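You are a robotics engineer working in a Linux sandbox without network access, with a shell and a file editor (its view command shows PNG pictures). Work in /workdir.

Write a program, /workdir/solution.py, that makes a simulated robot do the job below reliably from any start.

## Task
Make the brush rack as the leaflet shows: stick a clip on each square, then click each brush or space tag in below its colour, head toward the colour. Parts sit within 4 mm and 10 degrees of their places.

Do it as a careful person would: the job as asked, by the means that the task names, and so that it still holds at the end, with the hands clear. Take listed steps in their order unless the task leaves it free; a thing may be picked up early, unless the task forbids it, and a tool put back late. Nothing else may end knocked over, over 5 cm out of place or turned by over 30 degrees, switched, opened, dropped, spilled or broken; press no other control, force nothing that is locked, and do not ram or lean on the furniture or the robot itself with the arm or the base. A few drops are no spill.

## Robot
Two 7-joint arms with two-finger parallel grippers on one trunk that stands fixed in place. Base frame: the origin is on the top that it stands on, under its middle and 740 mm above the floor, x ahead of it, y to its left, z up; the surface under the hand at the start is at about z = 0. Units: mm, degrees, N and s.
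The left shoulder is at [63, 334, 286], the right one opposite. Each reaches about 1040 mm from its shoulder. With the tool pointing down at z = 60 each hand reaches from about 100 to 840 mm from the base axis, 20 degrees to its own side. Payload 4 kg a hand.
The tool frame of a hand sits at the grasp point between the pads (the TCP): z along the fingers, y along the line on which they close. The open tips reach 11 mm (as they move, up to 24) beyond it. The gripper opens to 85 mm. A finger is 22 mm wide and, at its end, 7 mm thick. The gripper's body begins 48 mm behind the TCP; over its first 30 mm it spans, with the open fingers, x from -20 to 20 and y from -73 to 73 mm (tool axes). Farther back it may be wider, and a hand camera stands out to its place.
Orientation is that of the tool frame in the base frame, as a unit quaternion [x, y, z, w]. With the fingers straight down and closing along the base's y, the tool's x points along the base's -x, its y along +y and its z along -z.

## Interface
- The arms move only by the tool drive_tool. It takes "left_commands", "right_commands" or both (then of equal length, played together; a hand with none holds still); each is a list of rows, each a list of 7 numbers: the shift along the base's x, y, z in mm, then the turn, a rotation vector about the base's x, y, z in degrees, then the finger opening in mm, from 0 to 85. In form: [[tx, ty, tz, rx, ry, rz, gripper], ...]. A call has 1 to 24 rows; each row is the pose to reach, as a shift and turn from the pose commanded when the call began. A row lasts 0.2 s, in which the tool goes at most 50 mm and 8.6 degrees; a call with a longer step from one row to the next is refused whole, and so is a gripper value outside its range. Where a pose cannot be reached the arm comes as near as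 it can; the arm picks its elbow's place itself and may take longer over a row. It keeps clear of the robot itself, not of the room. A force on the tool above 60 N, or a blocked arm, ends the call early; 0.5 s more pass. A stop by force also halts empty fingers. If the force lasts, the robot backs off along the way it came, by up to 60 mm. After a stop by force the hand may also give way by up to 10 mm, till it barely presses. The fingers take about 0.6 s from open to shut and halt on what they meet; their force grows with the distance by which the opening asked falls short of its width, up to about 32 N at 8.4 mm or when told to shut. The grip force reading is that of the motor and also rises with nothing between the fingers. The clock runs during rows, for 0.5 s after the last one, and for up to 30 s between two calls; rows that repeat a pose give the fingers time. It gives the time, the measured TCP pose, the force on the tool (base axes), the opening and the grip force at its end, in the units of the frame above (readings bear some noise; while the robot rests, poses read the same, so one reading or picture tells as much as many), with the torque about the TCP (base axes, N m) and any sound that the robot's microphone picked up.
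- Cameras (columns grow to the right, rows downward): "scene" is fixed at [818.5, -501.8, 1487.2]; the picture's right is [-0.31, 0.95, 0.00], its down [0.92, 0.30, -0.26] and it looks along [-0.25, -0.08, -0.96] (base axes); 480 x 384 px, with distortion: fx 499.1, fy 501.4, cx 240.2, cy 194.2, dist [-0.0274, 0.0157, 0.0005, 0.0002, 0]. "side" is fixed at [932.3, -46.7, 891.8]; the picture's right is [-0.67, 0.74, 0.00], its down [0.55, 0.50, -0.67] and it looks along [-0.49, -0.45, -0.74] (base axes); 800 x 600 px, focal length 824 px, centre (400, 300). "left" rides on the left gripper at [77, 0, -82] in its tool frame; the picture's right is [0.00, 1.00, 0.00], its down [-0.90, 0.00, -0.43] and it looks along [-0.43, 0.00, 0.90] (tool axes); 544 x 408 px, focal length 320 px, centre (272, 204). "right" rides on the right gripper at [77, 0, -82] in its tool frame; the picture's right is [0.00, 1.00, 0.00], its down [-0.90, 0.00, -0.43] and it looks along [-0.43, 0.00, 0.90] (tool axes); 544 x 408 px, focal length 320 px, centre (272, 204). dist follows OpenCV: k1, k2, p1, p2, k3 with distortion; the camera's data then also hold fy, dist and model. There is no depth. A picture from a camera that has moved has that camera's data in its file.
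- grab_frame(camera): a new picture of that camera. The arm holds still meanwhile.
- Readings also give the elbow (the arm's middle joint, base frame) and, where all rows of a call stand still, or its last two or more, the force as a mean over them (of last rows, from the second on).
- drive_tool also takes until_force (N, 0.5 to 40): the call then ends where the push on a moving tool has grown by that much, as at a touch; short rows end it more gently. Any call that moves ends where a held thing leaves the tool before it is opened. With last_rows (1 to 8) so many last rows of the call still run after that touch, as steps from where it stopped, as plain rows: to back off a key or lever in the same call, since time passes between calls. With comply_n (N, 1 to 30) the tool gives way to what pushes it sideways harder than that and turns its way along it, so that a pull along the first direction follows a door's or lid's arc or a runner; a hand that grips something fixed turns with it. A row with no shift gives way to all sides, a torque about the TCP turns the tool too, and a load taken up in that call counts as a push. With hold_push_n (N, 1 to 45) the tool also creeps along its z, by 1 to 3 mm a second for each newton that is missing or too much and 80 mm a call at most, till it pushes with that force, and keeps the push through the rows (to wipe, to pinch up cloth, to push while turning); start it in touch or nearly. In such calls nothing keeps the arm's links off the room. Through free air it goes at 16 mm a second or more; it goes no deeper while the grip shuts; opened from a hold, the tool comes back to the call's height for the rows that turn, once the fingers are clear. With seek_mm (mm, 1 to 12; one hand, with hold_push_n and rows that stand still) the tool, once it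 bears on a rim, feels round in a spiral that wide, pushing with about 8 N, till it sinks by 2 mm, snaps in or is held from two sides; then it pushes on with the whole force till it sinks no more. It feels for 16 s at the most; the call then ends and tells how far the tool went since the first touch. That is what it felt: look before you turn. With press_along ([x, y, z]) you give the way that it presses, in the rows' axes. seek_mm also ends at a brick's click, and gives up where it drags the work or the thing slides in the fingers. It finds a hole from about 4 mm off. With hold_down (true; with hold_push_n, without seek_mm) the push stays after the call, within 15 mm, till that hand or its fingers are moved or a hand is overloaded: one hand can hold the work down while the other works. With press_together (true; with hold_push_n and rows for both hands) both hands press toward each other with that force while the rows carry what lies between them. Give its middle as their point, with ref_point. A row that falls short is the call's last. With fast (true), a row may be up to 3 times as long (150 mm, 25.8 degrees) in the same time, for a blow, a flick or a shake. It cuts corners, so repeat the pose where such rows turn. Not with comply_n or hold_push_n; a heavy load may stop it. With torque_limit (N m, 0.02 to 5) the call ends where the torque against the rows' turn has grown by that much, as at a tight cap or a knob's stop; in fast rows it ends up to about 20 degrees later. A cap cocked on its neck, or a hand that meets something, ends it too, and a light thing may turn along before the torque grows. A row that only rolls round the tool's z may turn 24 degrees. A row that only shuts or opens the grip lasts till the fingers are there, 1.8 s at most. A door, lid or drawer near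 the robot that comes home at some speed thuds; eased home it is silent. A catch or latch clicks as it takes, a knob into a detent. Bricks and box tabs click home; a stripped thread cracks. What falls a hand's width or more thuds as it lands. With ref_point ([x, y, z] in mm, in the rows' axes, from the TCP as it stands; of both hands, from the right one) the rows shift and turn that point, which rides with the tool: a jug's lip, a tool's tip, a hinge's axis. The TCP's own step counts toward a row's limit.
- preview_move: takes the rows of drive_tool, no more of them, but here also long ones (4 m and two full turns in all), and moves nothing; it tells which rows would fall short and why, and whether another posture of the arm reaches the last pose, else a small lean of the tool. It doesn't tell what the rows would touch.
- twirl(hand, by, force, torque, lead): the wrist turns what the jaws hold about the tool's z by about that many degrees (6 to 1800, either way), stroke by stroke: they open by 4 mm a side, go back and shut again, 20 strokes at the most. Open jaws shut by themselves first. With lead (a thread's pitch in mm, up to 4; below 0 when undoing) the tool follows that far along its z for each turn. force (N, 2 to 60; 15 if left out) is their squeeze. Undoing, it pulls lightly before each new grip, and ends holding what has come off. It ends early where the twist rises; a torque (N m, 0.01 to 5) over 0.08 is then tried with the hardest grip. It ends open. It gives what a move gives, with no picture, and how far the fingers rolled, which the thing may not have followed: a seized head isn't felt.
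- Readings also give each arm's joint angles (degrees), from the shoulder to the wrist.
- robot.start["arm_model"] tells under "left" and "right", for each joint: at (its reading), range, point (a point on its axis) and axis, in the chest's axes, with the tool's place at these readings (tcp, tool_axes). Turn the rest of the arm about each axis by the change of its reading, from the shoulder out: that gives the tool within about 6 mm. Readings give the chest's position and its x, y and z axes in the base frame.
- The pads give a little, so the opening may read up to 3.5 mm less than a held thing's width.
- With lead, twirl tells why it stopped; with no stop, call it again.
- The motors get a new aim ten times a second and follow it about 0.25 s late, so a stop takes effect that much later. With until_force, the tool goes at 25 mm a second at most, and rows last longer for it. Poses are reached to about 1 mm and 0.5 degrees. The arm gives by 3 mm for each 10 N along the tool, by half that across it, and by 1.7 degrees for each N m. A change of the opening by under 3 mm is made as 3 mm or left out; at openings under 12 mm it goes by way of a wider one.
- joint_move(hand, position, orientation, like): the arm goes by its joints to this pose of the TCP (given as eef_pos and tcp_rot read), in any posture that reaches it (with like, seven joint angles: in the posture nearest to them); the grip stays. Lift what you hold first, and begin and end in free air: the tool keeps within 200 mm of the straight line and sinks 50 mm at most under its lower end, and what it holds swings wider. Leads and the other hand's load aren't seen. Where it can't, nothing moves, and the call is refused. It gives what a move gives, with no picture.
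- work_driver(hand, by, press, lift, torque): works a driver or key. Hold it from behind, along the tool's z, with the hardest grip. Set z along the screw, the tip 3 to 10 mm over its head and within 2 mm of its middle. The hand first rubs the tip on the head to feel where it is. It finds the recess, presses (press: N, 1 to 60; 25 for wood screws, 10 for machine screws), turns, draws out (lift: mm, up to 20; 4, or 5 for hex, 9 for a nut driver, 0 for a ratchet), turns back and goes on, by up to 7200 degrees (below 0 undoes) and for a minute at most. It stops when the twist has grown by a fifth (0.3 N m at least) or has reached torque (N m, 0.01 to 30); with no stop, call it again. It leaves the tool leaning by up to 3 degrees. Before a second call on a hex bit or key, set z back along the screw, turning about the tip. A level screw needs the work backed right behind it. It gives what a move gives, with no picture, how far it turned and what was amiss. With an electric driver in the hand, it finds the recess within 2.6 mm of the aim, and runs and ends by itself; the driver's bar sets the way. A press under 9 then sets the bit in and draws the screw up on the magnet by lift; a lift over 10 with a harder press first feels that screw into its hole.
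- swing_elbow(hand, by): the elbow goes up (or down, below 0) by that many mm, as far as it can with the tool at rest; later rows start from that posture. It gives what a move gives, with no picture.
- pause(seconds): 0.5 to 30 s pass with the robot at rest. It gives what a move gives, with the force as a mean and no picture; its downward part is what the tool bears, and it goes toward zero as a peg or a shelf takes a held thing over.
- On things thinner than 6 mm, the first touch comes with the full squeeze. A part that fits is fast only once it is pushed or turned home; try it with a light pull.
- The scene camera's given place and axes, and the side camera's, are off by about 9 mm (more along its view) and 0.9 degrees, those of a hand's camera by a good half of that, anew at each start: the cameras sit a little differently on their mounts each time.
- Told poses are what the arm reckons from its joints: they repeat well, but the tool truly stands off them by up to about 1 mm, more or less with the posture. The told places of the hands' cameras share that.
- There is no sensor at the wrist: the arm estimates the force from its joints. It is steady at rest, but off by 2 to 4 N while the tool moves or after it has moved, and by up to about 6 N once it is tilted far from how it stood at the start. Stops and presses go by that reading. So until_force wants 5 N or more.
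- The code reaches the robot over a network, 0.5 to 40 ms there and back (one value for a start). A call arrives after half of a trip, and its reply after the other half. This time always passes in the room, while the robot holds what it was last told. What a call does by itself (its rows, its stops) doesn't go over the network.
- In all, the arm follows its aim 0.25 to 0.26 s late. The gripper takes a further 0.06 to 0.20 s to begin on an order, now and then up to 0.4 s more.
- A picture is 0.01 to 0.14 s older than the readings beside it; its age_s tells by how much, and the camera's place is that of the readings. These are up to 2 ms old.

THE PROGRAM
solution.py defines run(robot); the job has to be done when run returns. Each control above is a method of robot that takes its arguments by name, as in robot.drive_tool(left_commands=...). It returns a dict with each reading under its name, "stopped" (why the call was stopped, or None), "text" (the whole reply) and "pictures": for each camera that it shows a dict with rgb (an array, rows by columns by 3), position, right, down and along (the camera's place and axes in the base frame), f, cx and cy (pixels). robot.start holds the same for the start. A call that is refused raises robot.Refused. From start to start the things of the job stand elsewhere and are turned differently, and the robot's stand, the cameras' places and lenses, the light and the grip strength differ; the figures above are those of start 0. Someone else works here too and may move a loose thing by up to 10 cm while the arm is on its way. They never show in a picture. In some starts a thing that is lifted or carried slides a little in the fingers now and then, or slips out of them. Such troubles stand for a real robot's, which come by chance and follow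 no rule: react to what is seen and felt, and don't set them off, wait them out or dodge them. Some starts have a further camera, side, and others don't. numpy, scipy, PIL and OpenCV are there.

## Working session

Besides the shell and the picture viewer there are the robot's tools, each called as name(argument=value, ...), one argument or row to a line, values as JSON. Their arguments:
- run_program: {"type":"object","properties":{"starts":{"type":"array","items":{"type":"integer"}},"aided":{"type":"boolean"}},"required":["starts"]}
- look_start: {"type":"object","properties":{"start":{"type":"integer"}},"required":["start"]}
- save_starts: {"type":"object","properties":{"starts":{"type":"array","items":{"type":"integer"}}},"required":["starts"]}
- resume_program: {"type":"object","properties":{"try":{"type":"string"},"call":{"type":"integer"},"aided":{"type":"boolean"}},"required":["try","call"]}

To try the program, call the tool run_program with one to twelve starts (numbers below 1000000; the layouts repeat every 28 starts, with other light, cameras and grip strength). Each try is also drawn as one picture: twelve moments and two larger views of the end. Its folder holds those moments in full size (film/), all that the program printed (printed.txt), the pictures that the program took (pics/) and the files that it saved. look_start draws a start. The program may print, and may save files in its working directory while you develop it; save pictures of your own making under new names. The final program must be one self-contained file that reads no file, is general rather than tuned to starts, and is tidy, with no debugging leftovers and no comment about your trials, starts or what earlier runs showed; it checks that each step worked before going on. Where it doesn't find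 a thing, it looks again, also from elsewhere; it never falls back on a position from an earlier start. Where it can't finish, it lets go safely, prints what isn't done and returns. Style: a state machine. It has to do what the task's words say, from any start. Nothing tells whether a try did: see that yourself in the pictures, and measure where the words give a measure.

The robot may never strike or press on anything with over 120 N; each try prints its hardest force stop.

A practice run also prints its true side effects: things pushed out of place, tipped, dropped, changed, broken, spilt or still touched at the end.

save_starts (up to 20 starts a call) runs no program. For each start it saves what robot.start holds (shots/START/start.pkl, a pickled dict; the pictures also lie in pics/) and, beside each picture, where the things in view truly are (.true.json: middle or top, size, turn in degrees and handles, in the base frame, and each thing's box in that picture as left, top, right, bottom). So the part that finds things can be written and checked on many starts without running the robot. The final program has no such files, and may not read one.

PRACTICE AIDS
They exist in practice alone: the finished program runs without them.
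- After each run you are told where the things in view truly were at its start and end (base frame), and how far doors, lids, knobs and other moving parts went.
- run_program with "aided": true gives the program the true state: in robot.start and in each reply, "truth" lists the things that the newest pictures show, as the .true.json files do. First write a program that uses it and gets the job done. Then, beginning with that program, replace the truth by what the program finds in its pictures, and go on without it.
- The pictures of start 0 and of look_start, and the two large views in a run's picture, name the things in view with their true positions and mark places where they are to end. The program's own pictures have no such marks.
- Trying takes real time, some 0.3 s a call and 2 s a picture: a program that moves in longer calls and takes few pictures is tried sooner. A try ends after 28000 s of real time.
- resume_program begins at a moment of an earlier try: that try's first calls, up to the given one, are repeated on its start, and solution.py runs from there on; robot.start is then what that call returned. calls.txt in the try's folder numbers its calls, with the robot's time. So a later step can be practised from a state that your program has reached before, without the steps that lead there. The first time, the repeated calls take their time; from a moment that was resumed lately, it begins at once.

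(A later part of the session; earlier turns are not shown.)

View /workdir/dev/m.png

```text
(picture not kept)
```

```bash
cd /workdir; wc -l src/*.py; cat src/a_*.py src/b_*.py
```

```text
   86 src/a_geometry.py
  339 src/b_vision.py
  334 src/c_parts.py
  203 src/d_arm.py
  125 src/e_bench.py
  161 src/f_plan.py
  359 src/g_job.py
 1607 total
"""Builds the brush rack: a clip on every square, then every brush and tag clicked in below its colour."""
from dataclasses import dataclass, field, replace
from enum import Enum, auto
from functools import cached_property
from itertools import product

import cv2
import numpy as np
from scipy import ndimage
from scipy.spatial import cKDTree
from scipy.spatial.transform import Rotation

# ---------------------------------------------------------------- geometry (mm, degrees)

X, Y, Z = np.eye(3)


def turn(vector):
    """Rotation matrix of a rotation vector in degrees."""
    return cv2.Rodrigues(np.radians(np.asarray(vector, float)))[0]


def turn_vector(matrix):
    return Rotation.from_matrix(matrix).as_rotvec(degrees=True)


def unit(v):
    return v / np.maximum(np.linalg.norm(v, axis=-1, keepdims=True), 1e-9)


def angle(a, b):
    return np.degrees(np.arccos(np.clip(unit(a) @ unit(b), -1, 1)))


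def swing(a, b):
    """Rotation vector of the least turn that takes direction a to direction b."""
    return unit(np.cross(a, b)) * angle(a, b)


def heading(v):
    return np.degrees(np.arctan2(v[1], v[0]))


def flat(v):
    return v * [1, 1, 0]


def apart(a, b):
    """Distance seen from above."""
    return np.linalg.norm(flat(a - b), axis=-1)


@dataclass
class Pose:
    R: np.ndarray
    p: np.ndarray

    def __call__(self, points):
        return np.asarray(points, float) @ self.R.T + self.p

    def __matmul__(self, other):
        return Pose(self.R @ other.R, self(other.p))

    def inverse(self):
        return Pose(self.R.T, -self.p @ self.R)

    def moved(self, shift, rotation=(0, 0, 0)):
        """Shifted, and turned about its own origin, along the outer axes."""
        return Pose(turn(rotation) @ self.R, self.p + shift)

    def near(self, other, shift, degrees):
        turned = np.degrees(np.arccos(np.clip((np.sum(self.R * other.R) - 1) / 2, -1, 1)))
        return np.linalg.norm(self.p - other.p) <= shift and turned <= degrees

    @property
    def tilt(self):
        return angle(self.R @ Z, Z)


def level_pose(position, yaw=0.0):
    return Pose(turn(Z * yaw), np.array(position, float))


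def box(xs, ys, zs):
    return np.array(list(product(xs, ys, zs)), float)


# ---------------------------------------------------------------- pictures

# The hand camera in the tool frame as told; its axes are the picture's right, down and along.
CAMERA = Pose(np.array([Y, unit(np.array([-0.903, 0, -0.43])), unit(np.array([-0.43, 0, 0.903]))]).T,
              np.array([77.0, 0.0, -81.6]))


def tip_depth(opening):
    """How far the fingertips reach beyond the TCP."""
    return np.interp(opening, [10, 22, 40, 60, 85], [24.4, 24.2, 22.6, 19.0, 11.0])


def finger_hulls(opening):
    """Convex pieces, in the tool frame, that cover the fingers and their links."""
    half, tip = opening / 2, tip_depth(opening)
    pad = np.vstack([box((-11, 11), (half, half + 7), (tip,)), box((-11, 11), (half, half + 13), (tip - 6, tip - 40))])
    link = np.vstack([box((-14, 14), (half, half + 24), (tip - 38, tip - 50)), box((-20, 20), (4, 62), (-75,))])
    return [hull * [1, side, 1] for hull in (pad, link) for side in (-1, 1)]


def fill(mask, pixels, value=1):
    hull = cv2.convexHull(np.round(np.clip(pixels, -4000, 4000) * 8).astype(np.int32))
    cv2.fillConvexPoly(mask, hull, value, shift=3)


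def sample(image, pixels):
    pixels = np.asarray(pixels, np.float32)
    grid = pixels.reshape(-1, pixels.shape[-2], 2)
    values = cv2.remap(image, grid, None, cv2.INTER_LINEAR, borderMode=cv2.BORDER_REPLICATE)
    return values.reshape(pixels.shape[:-1] + image.shape[2:])


class Optics:
    """What is learnt about the hand camera in this run: its true seat and its colour cast."""

    def __init__(self):
        self.seat = level_pose([0, 0, 0])
        self.white = np.ones(3, np.float32)


class View:
    """One picture of the hand camera."""

    def __init__(self, picture, optics, opening):
        self.picture, self.optics, self.opening = picture, optics, opening
        axes = np.array([picture["right"], picture["down"], picture["along"]], float).T
        self.told = Pose(Rotation.from_matrix(axes).as_matrix(), np.array(picture["position"], float))
        self.tool = self.told @ CAMERA.inverse()
        self.f = picture["f"]
        self.middle = np.array([picture["cx"], picture["cy"]]) - 0.5
        self.shape = picture["rgb"].shape[:2]
        self.tints = {}

    @property
    def camera(self):
        return self.told @ self.optics.seat

    def project(self, points, seat=None):
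        local = (self.told @ (seat or self.optics.seat)).inverse()(points)
        return self.middle + self.f * local[..., :2] / np.maximum(local[..., 2:], 1.0)

    def ground(self, pixels, z):
        """Where the rays through these pixels meet the level z."""
        camera, slope = self.camera, (np.asarray(pixels, float) - self.middle) / self.f
        rays = np.concatenate([slope, np.ones_like(slope[..., :1])], -1) @ camera.R.T
        return camera.p + rays * (z - camera.p[2]) / np.minimum(rays[..., 2:], -1e-3)

    def scale(self, point):
        """Pixels for each mm at this point."""
        return self.f / max(self.camera.inverse()(point)[2], 20.0)

    def shows(self, points):
        return sample(self.clear, self.project(np.atleast_2d(points))) > 0.99

    @cached_property
    def clear(self):
        """1 where the fingers hide nothing."""
        hidden = np.zeros(self.shape, np.uint8)
        for hull in finger_hulls(self.opening):
            fill(hidden, self.project(self.tool(hull)))
        hidden[[0, -1]] = hidden[:, [0, -1]] = 1
        return 1 - cv2.dilate(hidden, np.ones((5, 5), np.uint8)).astype(np.float32)

    @cached_property
    def rgb(self):
        return cv2.GaussianBlur(self.picture["rgb"].astype(np.float32), (0, 0), 0.7) / self.optics.white

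    @cached_property
    def light(self):
        return np.log(self.rgb.mean(-1) + 12)

    @cached_property
    def chroma(self):
        """Colour without brightness: its direction is the hue, its length the saturation."""
        opponents = np.array([[1, 0], [-0.5, 0.866], [-0.5, -0.866]], np.float32)
        return self.rgb @ opponents / (self.rgb.max(-1, keepdims=True) + 12)

    @cached_property
    def saturation(self):
        return np.linalg.norm(self.chroma, axis=-1)

    @cached_property
    def structure(self):
        """Products (xx, xy, yy) of the gradients of brightness and colour."""
        channels = np.dstack([self.light, 2.5 * cv2.GaussianBlur(self.chroma, (0, 0), 0.6)])
        dy, dx = np.gradient(channels, axis=(0, 1))
        return np.dstack([(dx * dx).sum(-1), (dx * dy).sum(-1), (dy * dy).sum(-1)])

    def tint(self, colour):
        """About 1 where the picture has this colour, 0 where it is grey or of another hue."""
        key = tuple(colour)
        if key not in self.tints:
            u, v = colour / (colour @ colour)
            across = np.maximum(abs(self.chroma @ np.float32([-v, u])) - 0.1, 0)
            self.tints[key] = np.clip(self.chroma @ np.float32([u, v]) - 2 * across, 0, 1.1)
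        return self.tints[key]


# ---------------------------------------------------------------- fitting models to edges

@dataclass
class Matches:
    """Model points, each with the line in the picture on which it was seen."""
    view: View
    points: np.ndarray
    pixels: np.ndarray
    normals: np.ndarray
    weights: np.ndarray

    def misses(self, pose, seat=None):
        return np.sum((self.view.project(pose(self.points), seat) - self.pixels) * self.normals, -1)


def seek(view, pose, points, normals, response, reach):
    """Looks along each normal for the peak of response(pixels, normals), which runs from 0 to 1."""
    steps = np.arange(-np.ceil(reach) - 0.5, np.ceil(reach) + 1, 0.5)
    pixels = view.project(pose(points))
    strength = response(pixels[:, None] + normals[:, None] * steps[:, None], normals)
    rows = np.arange(len(points))
    best = 1 + np.argmax((strength * np.exp(-0.3 * (steps / reach) ** 2))[:, 1:-1], 1)
    before, peak, after = (strength[rows, best + i] for i in (-1, 0, 1))
    finer = np.clip(0.5 * (after - before) / np.maximum(2 * peak - before - after, 1e-6), -1, 1)
    return Matches(view, points, pixels + normals * (steps[best] + finer / 2)[:, None], normals, np.maximum(peak, 0))


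def soften(strength, half):
    strength = np.maximum(strength, 0)
    return strength / (strength + half)


def falling(image, half):
    """Response to a drop of this image along the normal."""
    def response(pixels, normals):
        return soften(sample(image, pixels - normals[:, None]) - sample(image, pixels + normals[:, None]), half)
    return response


def dark_line(image):
    def response(pixels, normals):
        sides = np.minimum(*(sample(image, pixels + side * normals[:, None]) for side in (-2.5, 2.5)))
        return soften(sides - sample(image, pixels), 0.08)
    return response


def least_change(misses, weights, spread, slack):
    """The change, about as large as spread, that best cancels misses(change); misses over slack count less."""
    spread = np.asarray(spread, float)
    start = misses(np.zeros(len(spread)))
    slopes = np.array([(misses(step * 0.02) - start) / 0.02 for step in np.eye(len(spread))]).T * spread
    change = np.zeros(len(spread))
    for widen in (8, 4, 2, 1, 1):
        trust = weights / (1 + ((start + slopes @ change) / (slack * widen)) ** 2)
        change = -np.linalg.solve((slopes.T * trust) @ slopes + np.eye(len(spread)), (slopes.T * trust) @ start)
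    return change * spread


def adjust(pose, matches, spread, slack=0.7):
    """The pose moved onto its matches; spread limits its shifts and turns along the base's axes."""
    if not matches:
        return pose
    change = least_change(lambda d: np.concatenate([m.misses(pose.moved(d[:3], d[3:])) for m in matches]),
                          np.concatenate([m.weights for m in matches]), spread, slack)
    return pose.moved(change[:3], change[3:])


# ---------------------------------------------------------------- the frame

# The frame's origin is the middle of its board; x runs from the colours to the squares, y along their rows.
TABLE_Z, MAT_Z, BOARD_Z, RIM_Z = 0.0, 8.0, 17.0, 22.0
FRAME_HALF, BOARD_HALF = np.array([119.0, 203.0, 0]), np.array([102.1, 186.1, 0])
SLOTS, PITCH = 8, 45.0
SLOT_Y = PITCH * (np.arange(SLOTS) - (SLOTS - 1) / 2)
SWATCHES, SQUARES = box((-89.1,), SLOT_Y, (0,)), box((-22.0,), SLOT_Y, (0,))
SWATCH_HALF, SQUARE_HALF = np.array([7.0, 17.0, 0]), np.array([12.2, 12.2, 0])
ON_THE_LEVEL = (20, 20, 0, 0, 0, 10)


def within(frame, points, half):
    """Which of these points lie over the rectangle of this half size round the frame's middle."""
    return np.all(abs(frame.inverse()(points))[..., :2] < half[:2], -1)


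def colour_spots(view):
    """Middles and colours of the coloured patches that have the shape of a swatch."""
    count, labels, stats, _ = cv2.connectedComponentsWithStats(
        ((view.saturation > 0.2) & (view.rgb.max(-1) > 60)).astype(np.uint8), connectivity=4)
    spots = []
    for label in range(1, count):
        if not 80 < stats[label, cv2.CC_STAT_AREA] < 8000:
            continue
        inside = labels == label
        pixels = np.argwhere(inside)[:, ::-1]
        (x, y), sides, _ = cv2.minAreaRect(view.ground(pixels, BOARD_Z)[:, :2].astype(np.float32))
        if abs(min(sides) - 14) < 4 and abs(max(sides) - 34) < 4.5:
            spots.append((np.array([x, y, BOARD_Z]), np.median(view.chroma[inside], 0)))
    return spots


def discover_frame(view):
    """The frame's pose and its colours in their order, if the picture shows the whole row of them."""
    spots = colour_spots(view)
    for (first, _), (last, _) in product(spots, repeat=2):
        if abs(apart(first, last) / (PITCH * (SLOTS - 1)) - 1) > 0.07:
            continue
        row = [min(spots, key=lambda s: apart(s[0], at)) for at in np.linspace(first, last, SLOTS)]
        if apart(np.array([s[0] for s in row]), np.linspace(first, last, SLOTS)).max() > 4:
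            continue
        yaw = heading(last - first) - 90
        pose = level_pose((first + last) / 2 - turn(Z * yaw) @ SWATCHES.mean(0), yaw)
        board, rim = (np.median(sample(view.light, view.project(pose(SWATCHES + X * d)))) for d in (21, -21))
        if board > rim + 0.3:
            return pose, np.array([s[1] for s in row])
    return None


def spot_matches(view, colours):
    """The swatches in a picture, told apart by their colours."""
    found = [(np.argmin(np.linalg.norm(colours - colour, axis=1)), at) for at, colour in colour_spots(view)]
    if len(found) < 3:
        return []
    points, pixels = SWATCHES[[i for i, _ in found]], view.project([at for _, at in found])
    return [Matches(view, points, pixels, np.tile(n, (len(found), 1)), np.ones(len(found))) for n in np.eye(2)]


def frame_matches(view, pose, reach, bare=False):
    """The outlines of the swatches and the board, and of the squares too while they are bare."""
    outlines = [(SWATCHES, SWATCH_HALF, np.linspace(-0.6, 0.6, 5), falling(view.saturation, 0.15)),
                (np.zeros((1, 3)), BOARD_HALF, np.linspace(-0.9, 0.9, 30), falling(view.rgb.mean(-1), 25))]
    if bare:
        outlines.append((SQUARES, SQUARE_HALF, np.linspace(-0.6, 0.6, 5), dark_line(view.light)))
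    matches = []
    for middles, half, stations, response in outlines:
        sides = [(n, n + np.cross(Z, n) * t) for n in (X, Y, -X, -Y) for t in stations]
        outward, border = np.array(sides).transpose(1, 0, 2)
        points, normals = (middles[:, None] + border * half).reshape(-1, 3), np.tile(outward, (len(middles), 1))
        seen = view.shows(pose(points - 2 * normals)) & view.shows(pose(points + 2 * normals))
        if seen.any():
            normals = unit(view.project(pose(points + normals)) - view.project(pose(points)))
            matches.append(seek(view, pose, points[seen], normals[seen], response, reach))
    return matches


def track_frame(view, pose):
    """The frame's pose as this picture shows it, or None if that is far from the given one."""
    for reach in (7, 4, 2):
        pose = adjust(pose, frame_matches(view, pose, reach), (1, 1, 0, 0, 0, 0.5))
    agreed = [np.mean((abs(m.misses(pose)) < 1.5) & (m.weights > 0.35))
              for m in frame_matches(view, pose, 3) if len(m.points) > 10]
    return pose if min(agreed, default=0) > 0.4 else None


def refind_frame(view, pose, colours):
    """The frame's pose after it was pushed away from the given one, or None."""
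    steps = np.arange(-150, 151, 3.0)
    shifts, inside = box(steps, steps, (0,)), box((-4,), (-13, 0, 13), (0,))
    outside = np.array([(-4, -21, 0), (-11, 0, 0), (-4, 21, 0)])
    tries = []
    for yaw in range(-45, 46):
        turned = pose.moved(0, Z * yaw)
        scores = sum(sign * sample(view.tint(colour), view.project(turned(swatch + points)[:, None] + shifts)).sum(0)
                     for swatch, colour in zip(SWATCHES, colours) for sign, points in ((1, inside), (-1, outside)))
        tries.append((scores.max(), turned.moved(shifts[scores.argmax()])))
    return track_frame(view, max(tries, key=lambda t: t[0])[1])


def board_white(view, pose):
    board = sample(view.rgb, view.project(pose(box((-60, 10, 30, 50), SLOT_Y, (0,)))))
    return np.median(board / board.mean(1, keepdims=True), 0) * view.optics.white


def calibrate(optics, views, pose, colours):
    """Finds the camera's seat and the bare frame's pose together; gives the pose, or None if the views disagree."""
    def improve(pose, matches, slack):
        def misses(d):
            return np.concatenate([m.misses(pose.moved(d[:3], d[3:6]), optics.seat.moved(d[6:9], d[9:]))
                                   for m in matches])
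        change = least_change(misses, np.concatenate([m.weights for m in matches]),
                              ON_THE_LEVEL + (4, 4, 8, 0.6, 0.6, 0.6), slack)
        optics.seat = optics.seat.moved(change[6:9], change[9:])
        return pose.moved(change[:3], change[3:6])

    spots = [m for view in views for m in spot_matches(view, colours)]
    if len(spots) < 6:
        return None
    for slack in (5, 1.5, 1.5):
        pose = improve(pose, spots, slack)
    for reach in (5, 3, 2):
        pose = improve(pose, [m for view in views for m in frame_matches(view, pose, reach, bare=True)], 0.7)
    tracked = [track_frame(view, pose) for view in views]
    return pose if all(other and other.near(pose, 1.5, 0.7) for other in tracked) else None


# ---------------------------------------------------------------- the leaflet

# It stands behind the frame and leans back. Its origin is the middle of its foot, y runs along that and z up its face.
LEAFLET_HALF_WIDTH, LEAFLET_HEIGHT, LEAFLET_DEPTH, LEAFLET_LEAN = 210.0, 297.0, 100.0, 25.0


def find_leaflet(views, frame):
    """The pose at which the leaflet's white stands out best against the table."""
    foot = box((0,), np.linspace(-0.95, 0.95, 15) * LEAFLET_HALF_WIDTH, (0,))
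    sides = box((0,), (-LEAFLET_HALF_WIDTH, LEAFLET_HALF_WIDTH), np.linspace(10, 130, 6))
    edge, inward = np.vstack([foot, sides]), np.vstack([np.tile(Z, (len(foot), 1)), -unit(sides * Y)])
    places, tries = flat(frame(box(np.arange(-290, -125, 4), np.arange(-200, 201, 5), (0,)))), []
    for yaw in range(-25, 26):
        rotation, scores = frame.R @ turn(Z * yaw) @ turn(-Y * LEAFLET_LEAN), 0
        for view in views:
            inner, outer = (view.project(((edge + step * inward) @ rotation.T)[:, None] + places) for step in (6, -6))
            contrast = np.clip(sample(view.saturation, outer) - 2 * sample(view.saturation, inner), 0, 0.15)
            scores = scores + (contrast * sample(view.clear, inner) * sample(view.clear, outer)).sum(0)
        tries.append((scores.max(), Pose(rotation, places[scores.argmax()])))
    return max(tries, key=lambda t: t[0])[1]


def leaflet_distance(leaflet, points):
    local = leaflet.inverse()(points)
    inside = np.clip(local, (-LEAFLET_DEPTH, -LEAFLET_HALF_WIDTH, 0), (0, LEAFLET_HALF_WIDTH, LEAFLET_HEIGHT))
    return np.linalg.norm(local - inside, axis=-1)
```

```bash
cd /workdir; cat src/c_*.py src/d_*.py
```

```text
# ---------------------------------------------------------------- the parts

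# A part's origin is the point of its underside that belongs on the middle of its square, and its axes then lie
# along the frame's: x runs from head to tail, or along a clip's channel.

@dataclass(eq=False)
class Shape:
    """Convex pieces as (points, layer from below, shade); two pieces of one shade show no edge between them."""
    name: str
    pieces: list

    @cached_property
    def points(self):
        return np.vstack([piece[0] for piece in self.pieces])

    @cached_property
    def cloud(self):
        """Points all through the shape, about 3 mm apart."""
        chords = np.vstack([self.points] + [np.linspace(points[:, None], points[None], 9).reshape(-1, 3)
                                            for points, _, _ in self.pieces])
        return chords[np.unique(np.round(chords / 3) @ (1, 1e3, 1e6), return_index=True)[1]]

    @cached_property
    def middle(self):
        return np.array([(self.points[:, 0].min() + self.points[:, 0].max()) / 2, 0, 6])


def ring(middle, first, second):
    around = np.linspace(0, 2 * np.pi, 20, endpoint=False)[:, None]
    return np.array(middle) + np.cos(around) * first + np.sin(around) * second


def stem(*sections):
    """Ovals (x, half width, half height) round the axis of a handle."""
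    return np.vstack([ring((x, 0, AXIS_Z), Y * wide, Z * high) for x, wide, high in sections])


def stack(x, *sections):
    """Level ovals (z, half length, half width) over one another."""
    return np.vstack([ring((x, 0, z), X * long, Y * wide) for z, long, wide in sections])


def prong(*corners):
    return np.array([(x, y, z) for x in (-5, 5) for y, z in corners], float)


PLAIN, COLOURED = 0, 1
AXIS_Z = 5.5
CLIP = Shape("clip", [(box((-11, 11), (-11, 11), (1.2, 2.5)), 0, 1)] + [
    (piece * [1, side, 1], 1, 3 + side) for side in (-1, 1) for piece in (
        prong((4, 2.5), (6.6, 2.5), (4, 8.5), (6.6, 8.5)), prong((4, 8.5), (6.6, 8.5), (6.1, 13.7), (7, 13.5)))])
BRUSH = Shape("brush", [
    (stem((92.6, 1.5, 1), (91, 3.8, 2.4), (87.7, 5.5, 3.4), (77.7, 8.4, 5.2), (67.7, 9.7, 6), (57.7, 10.1, 6.2),
          (47.7, 9.6, 5.9), (37.7, 8.2, 5.2), (27.7, 6, 4)), 0, COLOURED),
    (stem((27.7, 6, 4), (17.7, 4.2, 3.1)), 0, COLOURED),
    (stem((17.7, 4.2, 3.1), (5, 3.4, 2.6)), 0, COLOURED),
    (stem((5, 3.4, 2.6), (-24, 3.4, 2.6)), 0, COLOURED),
    (stack(-38.7, (0, 7, 4.5), (2.5, 14.5, 9.3), (5.3, 18, 12), (8.6, 17.4, 11.5)), 0, COLOURED),
    (np.vstack([box((39.3, 83), (-3.6, 3.6), (9.5,)), box((50, 68), (-3.6, 3.6), (10.5,))]), 1, PLAIN),
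    (stack(-38.7, (8.6, 16.7, 11), (18.7, 18, 12.1)), 1, PLAIN),
    (stack(-38.7, (18.7, 18, 12.1), (20.8, 16.6, 11.2), (24, 7, 4.5)), 2, COLOURED)])
TAG = Shape("space tag", [
    (np.vstack([box((12.7, 56), (-11.2, 11.2), (1, 10)), box((13.7, 55), (-10.2, 10.2), (0, 11))]), 0, COLOURED),
    (box((-15, 14), (-3.4, 3.4), (3.3, 7.8)), 0, COLOURED),
    (stack(-21, (0, 8.6, 8.6), (8.4, 8.6, 8.6)), 0, COLOURED),
    (box((17.2, 51.7), (-7.7, 7.7), (11,)), 1, PLAIN)])


class Drawing:
    """A shape as one view would show it."""
    FINE, MARGIN = 2, 10

    def __init__(self, shape, pose, view):
        self.shape, self.view = shape, view
        self.pixels = [view.project(pose(piece[0])) for piece in shape.pieces]
        everything, size = np.vstack(self.pixels), np.array(view.shape[::-1])
        self.low = np.clip(everything.min(0) - self.MARGIN, 0, size - 2).astype(int)
        self.high = np.clip(everything.max(0) + self.MARGIN, self.low + 1, size).astype(int)
        self.shades = np.array([PLAIN] + [piece[2] for piece in shape.pieces])
        self.labels = np.zeros((self.high - self.low)[::-1] * self.FINE, np.uint8)
        eye = pose.inverse()(view.camera.p)
        above = np.sign(eye[2] - AXIS_Z)
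        order = [(above * layer, -np.linalg.norm(points.mean(0) - eye)) for points, layer, _ in shape.pieces]
        for i in sorted(range(len(order)), key=order.__getitem__):
            fill(self.labels, self._fine(self.pixels[i]), i + 1)

    def _fine(self, pixels):
        return (pixels - self.low + 0.5) * self.FINE - 0.5

    def _label(self, pixels):
        at = np.clip(np.round(self._fine(pixels)), 0, np.array(self.labels.shape[::-1]) - 1).astype(int)
        return self.labels[at[:, 1], at[:, 0]]

    def crop(self, image):
        return image[self.low[1]:self.high[1], self.low[0]:self.high[0]]

    @property
    def shading(self):
        return self.shades[self.labels[::self.FINE, ::self.FINE]]

    def edges(self):
        """Points of the shape on its visible edges, with the picture's normals toward the lower shade."""
        rows = []
        for i, ((points, _, _), pixels) in enumerate(zip(self.shape.pieces, self.pixels)):
            hull = cv2.convexHull(pixels.astype(np.float32), returnPoints=False)[:, 0]
            corners = np.hstack([points, pixels])[hull]
            sides = np.roll(corners, -1, 0) - corners
            ends = np.concatenate([[0], np.cumsum(np.linalg.norm(sides[:, 3:], axis=1))])
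            along = np.interp(np.arange(1, ends[-1], max(2.5, ends[-1] / 150)), ends, np.arange(len(ends)))
            side = np.minimum(along.astype(int), len(hull) - 1)
            rows.append(np.hstack([corners[side] + sides[side] * (along - side)[:, None],
                                   unit(sides[side][:, [4, 3]] * [1, -1]), np.full((len(side), 1), i + 1)]))
        points, pixels, normals, label = np.hsplit(np.vstack(rows), [3, 5, 7])
        if not len(points):
            return points, normals
        inner, outer = self._label(pixels - normals * 0.8), self._label(pixels + normals * 1.3)
        drop = np.sign(self.shades[inner] - self.shades[outer])
        seen = (inner == label[:, 0]) & (drop != 0) & (sample(self.view.clear, pixels) > 0.99)
        return points[seen], (normals * drop[:, None])[seen]


def edge_matches(shape, pose, views, response, reach):
    matches = []
    for view in views:
        points, normals = Drawing(shape, pose, view).edges()
        if len(points):
            matches.append(seek(view, pose, points, normals, response(view), reach))
    return matches


def refine(shape, pose, views, response, reaches, spread):
    for reach in reaches:
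        pose = adjust(pose, edge_matches(shape, pose, views, response, reach), spread, max(0.7, reach / 4))
    return pose


def any_edge(view):
    """Response to a change of brightness or colour along the normal, less the change across it."""
    def response(pixels, normals):
        xx, xy, yy = np.moveaxis(sample(view.structure, pixels), -1, 0)
        u, v = normals[:, None, 0], normals[:, None, 1]
        along = np.maximum(xx * u * u + 2 * xy * u * v + yy * v * v, 0)
        return soften(np.sqrt(along) - np.sqrt(np.maximum(xx + yy - along, 0)), 0.04)
    return response


def colour_edge(colour):
    return lambda view: falling(view.tint(colour), 0.2)


# ---------------------------------------------------------------- finding the parts

ANY_WAY = (10, 10, 5, 12, 12, 12)


@dataclass
class Sighting:
    shape: Shape
    pose: Pose
    score: float
    colour: int = None  # the slot whose colour it has; None for a clip

    @property
    def middle(self):
        return self.pose(self.shape.middle)

    @property
    def cloud(self):
        return self.pose(self.shape.cloud)


def resting(shape, rotation, middle, level):
    """The shape so turned, with its middle over this point and its lowest point on this level."""
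    lowest = (shape.points @ rotation[2]).min()
    return Pose(rotation, flat(middle - rotation @ shape.middle) + Z * (level - min(lowest, 0)))


def settle(shape, pose, views, response):
    """Lays a pose that is all but flat on the table, mat or board quite flat on it."""
    level = min((TABLE_Z, MAT_Z, BOARD_Z), key=lambda z: abs(z - pose.p[2]))
    laid = resting(shape, turn(Z * heading(pose.R @ X)), pose(shape.middle), level)
    laid.p[2] = level
    if pose.tilt > 7 or abs(pose(shape.points * X)[:, 2] - level).max() > 2.5:
        return pose
    return refine(shape, laid, views, response, (2, 2), ON_THE_LEVEL)


def overlap(shape, pose, views, colour):
    """How well the shape's coloured patches cover those in the pictures, from 0 to 1."""
    both, either = 0, 1
    for view in views:
        drawing = Drawing(shape, pose, view)
        near = cv2.dilate((drawing.labels[::2, ::2] > 0).astype(np.uint8), np.ones((17, 17), np.uint8))
        counted = (near > 0) & (drawing.crop(view.clear) > 0)
        drawn, seen = drawing.shading[counted] == COLOURED, drawing.crop(view.tint(colour))[counted] > 0.55
        both, either = both + np.sum(drawn & seen), either + np.sum(drawn | seen)
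    return both / either


def colour_streaks(view, colour, swatch, level):
    """Middle, direction and length of each long patch of this colour, other than its swatch."""
    mask = ((view.tint(colour) > 0.62) & (view.clear > 0)).astype(np.uint8)
    fill(mask, view.project(swatch), 0)
    count, labels = cv2.connectedComponents(cv2.dilate(cv2.medianBlur(mask, 3), np.ones((11, 11), np.uint8)))
    streaks = []
    for label in np.flatnonzero(np.bincount(labels[mask > 0], minlength=count)[1:] > 120) + 1:
        points = view.ground(np.argwhere((labels == label) & (mask > 0))[:, ::-1], level + AXIS_Z)
        mean = points.mean(0)
        direction = np.linalg.eigh(np.cov(points.T))[1][:, 2]
        low, high = np.percentile((points - mean) @ direction, (0.3, 99.7))
        if 45 < high - low < 230:
            streaks.append((mean + direction * (low + high) / 2, direction, high - low))
    return streaks


def fit_coloured(views, colour, streak, rolls):
    """The brush or tag that best explains a streak."""
    middle, direction, length = streak
    response, tries = colour_edge(colour), []
    shapes = [shape for shape, fits in ((BRUSH, length > 90), (TAG, length < 125)) if fits]
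    spread = ANY_WAY if len(views) > 1 else (10, 10, 0.3, 1, 1, 12)
    for shape, end, roll in product(shapes, (0, 180), rolls):
        pose = resting(shape, turn(Z * (heading(direction) + end)) @ turn(X * roll), middle, middle[2] - AXIS_Z)
        pose = refine(shape, pose, views, response, (16, 8, 4), spread)
        tries.append(Sighting(shape, pose, overlap(shape, pose, views, colour)))
    for best in sorted(tries, key=lambda s: -s.score)[:4]:
        best.pose = refine(best.shape, best.pose, views, response, (4, 3, 2), spread)
        best.score = overlap(best.shape, best.pose, views, colour)
    best = max(tries, key=lambda s: s.score)
    return Sighting(best.shape, settle(best.shape, best.pose, views, response), best.score)


def median_blur(image, size, low, high):
    coded = np.clip((image - low) * 255 / (high - low), 0, 255).astype(np.uint8)
    planes = [cv2.medianBlur(plane, size) for plane in cv2.split(coded)]
    return low + cv2.merge(planes).astype(np.float32) * (high - low) / 255


def clip_spots(view):
    """Colourless patches as large as a clip that stand out all round, each with how clearly it does."""
    centre = view.ground(view.middle, MAT_Z + 3)
    steps = np.arange(-330, 331, 2.0)
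    grid = centre + np.dstack(np.meshgrid(steps, steps, 0.0))
    pixels = view.project(grid)
    clear, light, chroma = (sample(image, pixels) for image in (view.clear, view.light, view.chroma))
    near_light, far_light = (median_blur(light, size, 3, 5.6) for size in (9, 5))
    near_chroma, far_chroma = (median_blur(chroma, size, -0.3, 0.3) for size in (9, 5))
    contrasts = []
    for step in np.round(ring((0, 0, 0), X * 10, Y * 10)[:, :2]).astype(int):
        darker = near_light - np.roll(far_light, step, (0, 1))
        other = np.linalg.norm(np.roll(far_chroma, step, (0, 1)) - near_chroma, axis=-1)
        contrasts.append(np.maximum(darker, 2.2 * other))
    stained = cv2.dilate(np.linalg.norm(chroma, axis=-1), cv2.getStructuringElement(cv2.MORPH_ELLIPSE, (9, 9)))
    score = np.maximum(np.sort(contrasts, 0)[3] - np.maximum(stained - 0.12, 0) * 3, 0)
    score = cv2.GaussianBlur(score, (0, 0), 1.5) * (near_light > np.log(75)) * ndimage.minimum_filter(clear, 9)
    peaks = (score == ndimage.maximum_filter(score, 13)) & (score > 0.06)
    return list(zip(grid[peaks], score[peaks]))


def stances(tilt, step, period=360):
    return [turn(Z * yaw) @ turn(tilt) for yaw in range(0, period, step)]


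UPRIGHT = stances((0, 0, 0), 10, 180)
ASLANT = [rotation for way in range(0, 180, 45) for rotation in stances(turn(Z * way) @ X * 22, 15)]
CHANCE = 0.17
FALLEN = stances(X * 107, 15) + stances(Y * 115, 15) + stances(X * 180, 15, 180)


def edge_score(pose, views):
    """How much of a clip's edges the pictures show beyond chance: about 0 for none, 0.5 for all."""
    scores = []
    for view in views:
        points, normals = Drawing(CLIP, pose, view).edges()
        found = any_edge(view)(view.project(pose(points))[:, None], normals) if len(points) else CHANCE
        scores.append(np.sum(found - CHANCE) / view.scale(pose.p) / 64)
    return np.mean(scores)


def flaws(pose, views):
    """What speaks against a clip here, in units of its edge score: stained or dark faces, and patterned ones."""
    seen = []
    for view in views:
        drawing = Drawing(CLIP, pose, view)
        covered = drawing.shading != PLAIN
        faces = covered & (ndimage.morphological_gradient(drawing.shading, 5) == 0)
        if covered.any():
            saturation, light, structure = (drawing.crop(image)[faces if faces.any() else covered]
                                            for image in (view.saturation, view.light, view.structure))
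            stained = 2 * max(saturation.mean() - 0.08, 0)
            dark = max(112 - np.exp(np.percentile(light, 20)), 0) / 250
            patterned = max(soften(np.sqrt(structure @ (1, 0, 1)), 0.04).mean() - 0.45, 0)
            seen.append((stained + dark, patterned))
    return np.mean(seen or [(1, 1)], 0)


def scan_clip(view, rotations, near, places):
    """For each of these rotations, how well a clip's edges match with the clip at each of these places."""
    shifts = view.project(places + Z * 5) - view.project(near + Z * 5)
    reach = int(min(abs(shifts).max(), 150)) + 2
    half = reach + int(22 * view.scale(near))
    corner = np.round(view.project(near + Z * 5)) - half
    window = corner + np.mgrid[:2 * half + 1, :2 * half + 1][::-1].transpose(1, 2, 0)
    maps = []
    for normal in ring((0, 0, 0), X, Y)[:10, :2]:
        strength = any_edge(view)(window, np.tile(np.float32(normal), (len(window), 1)))
        maps.append(cv2.dilate(strength * sample(view.clear, window), np.ones((3, 3), np.uint8)))
    scores = []
    for rotation in rotations:
        pose = resting(CLIP, rotation, near, near[2])
        points, normals = Drawing(CLIP, pose, view).edges()
        total = np.zeros((2 * reach + 1, 2 * reach + 1), np.float32)
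        starts = np.clip(np.round(view.project(pose(points)) - corner) - reach, 0, 2 * (half - reach)).astype(int)
        for (u, v), way in zip(starts, np.round(heading(normals.T) / 18).astype(int) % 10):
            total += maps[way][v:v + len(total), u:u + len(total)]
        scores.append((sample(total, shifts + reach) - 1.3 * CHANCE * len(points)) / view.scale(near))
    return np.array(scores)


def fit_clip(views, near, radius, levels, rotations=UPRIGHT + ASLANT + FALLEN):
    """The clip that best explains the edges within this radius."""
    near, steps = flat(near) + Z * np.mean(levels), np.arange(-radius, radius + 0.1, 0.7)
    places = flat(near) + box(steps, steps, levels)
    scores = sum(scan_clip(view, rotations, near, places) for view in views)
    spread = (3, 3, 3, 8, 8, 8) if len(views) > 1 else (3, 3, 0.2, 1, 1, 8)
    tries = []
    for i in np.argsort(-scores.max(1))[:8]:
        place = places[scores[i].argmax()]
        pose = refine(CLIP, resting(CLIP, rotations[i], place, place[2]), views, any_edge, (3, 2, 1.5, 1.5), spread)
        tries.append(Sighting(CLIP, pose, edge_score(pose, views)))
    best = max(tries, key=lambda s: s.score)
    return Sighting(CLIP, settle(CLIP, best.pose, views, any_edge), best.score)


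# ---------------------------------------------------------------- the arm

DOWN = turn(X * 180)  # fingers straight down, the camera on the side toward +x
CAMERA_DOWN = -25.5  # the lean at which the camera looks straight down
SAFE_Z = 60.0  # the hand and its load travel above this
WIDE_OPEN = 85.0
ROW_SHIFT, ROW_TURN, ROWS_A_CALL = 42.0, 8.0, 24
TOUCH_FORCE = 7.0
PRESS_STEP = 2.0
JOINT_RANGES = np.array([(-130, 80), (-60, 100), (0, 0), (17, 143), (-80, 80), (12, 110), (-160, 160)])
# The hand's links, body, wrist and camera, in the tool frame.
HAND = np.vstack([box((-19, 19), (-50, -25, 25, 50), (-33,)), box((-14, 14), (-67, 67), (-85,)),
                  ring((0, 0, -80), X * 39, Y * 39)[::2], box((60, 100), (-38, 0, 38), (-78, -130))])


class Mishap(Exception):
    """A step didn't go as it should."""


def fingertips(opening):
    outer = opening / 2 + 7
    return box((-11, 0, 11), (-outer, 7 - outer, outer - 7, outer), (tip_depth(opening),))


def line(start, goal, pace):
    """Poses on the straight way to the goal, at most this far apart."""
    shift, rotation = goal.p - start.p, turn_vector(goal.R @ start.R.T)
    count = 1 + int(max(np.linalg.norm(shift) / pace, np.linalg.norm(rotation) / ROW_TURN))
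    return [start.moved(shift * i / count, rotation * i / count) for i in range(1, count + 1)]


class Arm:
    """The right arm with its gripper and camera. It keeps track of the pose that is commanded."""

    def __init__(self, robot):
        self.robot, self.reply, self.optics = robot, robot.start, Optics()
        model = robot.start["arm_model"]["right"]
        chest = Pose(np.array(robot.start["chest axes"], float).T, np.array(robot.start["chest position"], float))
        joints = chest([*model["point"], model["tcp"]])
        self.shoulder = flat(joints[0]) + Z * joints[1][2]
        self.upper_arm, self.forearm, self.hand = np.linalg.norm(np.diff(joints[1::2], axis=0), axis=1)
        self.pose, self.opening = self.measured, WIDE_OPEN
        self.load = None  # the points of a held part, in the tool frame
        self.snapped = False  # whether a clip was heard to snap
        self.leaflet = None
        self.caution = 0.0  # more room that is kept from the leaflet once the arm has touched something
        self.missed = []  # poses that the arm was sent to in vain

    @property
    def measured(self):
        rotation = Rotation.from_quat(self.reply["right_tcp_rot"]).as_matrix()
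        return Pose(rotation, np.array(self.reply["right_eef_pos"], float))

    @property
    def width(self):
        return self.reply["right_gripper_width"]

    @property
    def holding(self):
        return self.load is not None and self.width > 3

    # ---- planning

    def attitude(self, point, side, lean, spin):
        """The tool's rotation over this point, by its lean to the side and inward and its spin."""
        return turn(Z * heading(point - self.shoulder)) @ turn((side, lean, 0)) @ turn(Z * spin) @ DOWN

    def posture(self, pose):
        """The joint angles that give this pose with the elbow up."""
        wrist = pose(-Z * self.hand) - self.shoulder
        upper, fore, far = self.upper_arm, self.forearm, np.linalg.norm(wrist)
        bent = np.arccos(np.clip((far ** 2 - upper ** 2 - fore ** 2) / (2 * upper * fore), -1, 1))
        lowered = angle(wrist, Z) - heading((upper + fore * np.cos(bent), fore * np.sin(bent)))
        hand = (turn(Z * heading(wrist)) @ turn(Y * (lowered + np.degrees(bent)))).T @ pose.R
        return np.array([heading(wrist), lowered, 0, np.degrees(bent),
                         -heading(hand @ Z), angle(hand @ Z, Z), heading(Z @ hand)])

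    def limbs(self, joints):
        """The poses of upper arm, forearm and tool in this posture; the z of each runs along it."""
        upper = Pose(turn(Z * joints[0]) @ turn(Y * joints[1]), self.shoulder)
        fore = upper @ Pose(turn(Y * joints[3]), Z * self.upper_arm)
        hand = fore @ Pose(turn(-Z * joints[4]) @ turn(Y * joints[5]), Z * self.forearm)
        return upper, fore, hand @ level_pose(Z * self.hand, 180 - joints[6])

    def leaflet_room(self, joints):
        """How much room to spare there is between the arm in this posture and the leaflet."""
        upper, fore, tool = self.limbs(joints)
        along = np.linspace(50, self.upper_arm, 24)
        cores = [(upper(along[:, None] * Z - Y * 20), np.interp(along, (90, 150), (51, 62))),
                 (fore(np.linspace(0, Z * self.forearm, 12)), 70),
                 (tool(np.linspace(-Z * self.hand, -Z * 130, 8)), 65), (tool(HAND), 18)]
        return min(np.min(leaflet_distance(self.leaflet, points) - radius) for points, radius in cores)

    def nearly_reaches(self, pose):
        joints = self.posture(pose)
        return np.allclose(joints, np.clip(joints, *JOINT_RANGES.T), atol=5)

    def reaches(self, pose):
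        """Whether the joints stay well within their ranges, and the arm clear of its column and the leaflet."""
        joints = self.posture(pose)
        return (np.array_equal(joints, np.clip(joints, *JOINT_RANGES.T))
                and apart(pose(-Z * self.hand), self.shoulder) > 130 and apart(pose(HAND), self.shoulder).min() > 75
                and (not self.leaflet or self.leaflet_room(joints) > self.caution)
                and not any(pose.near(other, 25, 12) for other in self.missed))

    def lift(self, pose, opening):
        """How far the hand and its load in this pose are below the height for travel."""
        points = [fingertips(opening)] if self.load is None else [fingertips(self.width), self.load]
        return max(SAFE_Z - pose(np.vstack([HAND, *points]))[:, 2].min(), 0)

    def lifted(self, pose):
        return pose.moved(Z * self.lift(pose, self.opening))

    def way(self, start, goal, depth=4):
        """Poses up to the goal between which the joints can run evenly, with the hand neither sagging nor straying."""
        swept = [self.limbs(joints)[2] for joints in np.linspace(self.posture(start), self.posture(goal), 7)[1:-1]]
        stray = flat(swept[2].p - (start.p + goal.p) / 2)
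        fine = np.linalg.norm(stray) < 35 and all(self.lift(p, self.opening) < 5 and self.reaches(p) for p in swept)
        for height, share in product(range(20, 200, 30), (1, 0.5, 0)) if depth and not fine else ():
            via = self.lifted(swept[2]).moved(Z * height - stray * share)
            if self.reaches(via):
                return self.way(start, via, depth - 1) + self.way(via, goal, depth - 1)
        return [goal]

    # ---- moving

    def arrived(self, reply, goal):
        """Takes in the reply to a move; tells whether the move got to its goal."""
        self.reply, text = reply, reply["text"]
        self.snapped |= any("heard" in row and "snap" in row for row in text.splitlines())
        if "leant on" in text:
            self.caution = 10.0
        cut_short = reply["stopped"] or "out of reach" in text
        self.pose = self.measured if cut_short else goal
        if self.load is not None and not self.holding:
            raise Mishap("the part slipped out of the fingers")
        return not cut_short

    def drive(self, path, **options):
        """Follows these poses, a row each; tells whether it got to the last."""
        for first in range(0, len(path), ROWS_A_CALL):
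            poses = path[first:first + ROWS_A_CALL]
            rows = [[*(pose.p - self.pose.p), *turn_vector(pose.R @ self.pose.R.T), self.opening] for pose in poses]
            if not self.arrived(self.robot.drive_tool(right_commands=np.array(rows).tolist(), **options), poses[-1]):
                return False
        return True

    def rise(self, opening=0):
        """Straight up, gently at first, to the height for travel with the present opening or this one."""
        for _ in range(3):
            height = max(self.lift(self.pose, self.opening), self.lift(self.pose, opening))
            if height < 1.5:
                return
            clear = self.pose.moved(Z * np.clip(height - 15, 0, 14))
            self.drive(line(self.pose, clear, 5) + line(clear, self.pose.moved(Z * height), 25))

    def travel(self, goal, opening):
        """Goes to this pose, or to above it if it lies lower than is safe."""
        self.rise(opening)
        if opening != self.opening:
            self.grip(opening)
        for pose in self.way(self.pose, self.lifted(goal)):
            try:
                reply = self.robot.joint_move(hand="right", position=pose.p.tolist(), like=self.posture(pose).tolist(),
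                                              orientation=Rotation.from_matrix(pose.R).as_quat().tolist())
            except self.robot.Refused:
                reply = None
            if not reply or not self.arrived(reply, pose):
                self.missed.append(pose)
                raise Mishap("the arm didn't get where it was sent")

    def lower(self, goal):
        """Goes straight to this pose, slowly at last, unless it touches something; gives the way that is left."""
        slow = goal.moved(unit(self.pose.p - goal.p) * min(14, np.linalg.norm(self.pose.p - goal.p)))
        self.drive(line(self.pose, slow, 5) + line(slow, goal, 1.8), until_force=TOUCH_FORCE)
        return np.linalg.norm(self.pose.p - goal.p)

    def grip(self, opening):
        if opening > 0:
            self.load = None
        self.opening = opening
        self.drive([self.pose] * 2)

    def let_go(self):
        """Opens and rises; a finger that lies under the part is first drawn out flat, so as not to tip it."""
        self.grip(self.width + 10)
        if abs(self.pose.R[2, 1]) > 0.3:
            self.drive(line(self.pose, self.pose.moved(self.pose.R @ Z * (-30, -30, -10)), 3))
        self.rise()

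    def press(self, force, enough=lambda: False):
        """Pushes down from just over a thing, a little at a time; tells whether the force was reached."""
        unloaded = self.reply["right_contact_force"][2]
        for _ in range(int((8 + 0.6 * force) / PRESS_STEP)):
            self.drive([self.pose.moved(-Z * PRESS_STEP)])
            if enough() or self.reply["right_contact_force"][2] - unloaded > force:
                return True
        return False

    def view(self):
        return View(self.robot.grab_frame(camera="right")["pictures"]["right"], self.optics, self.width)
```

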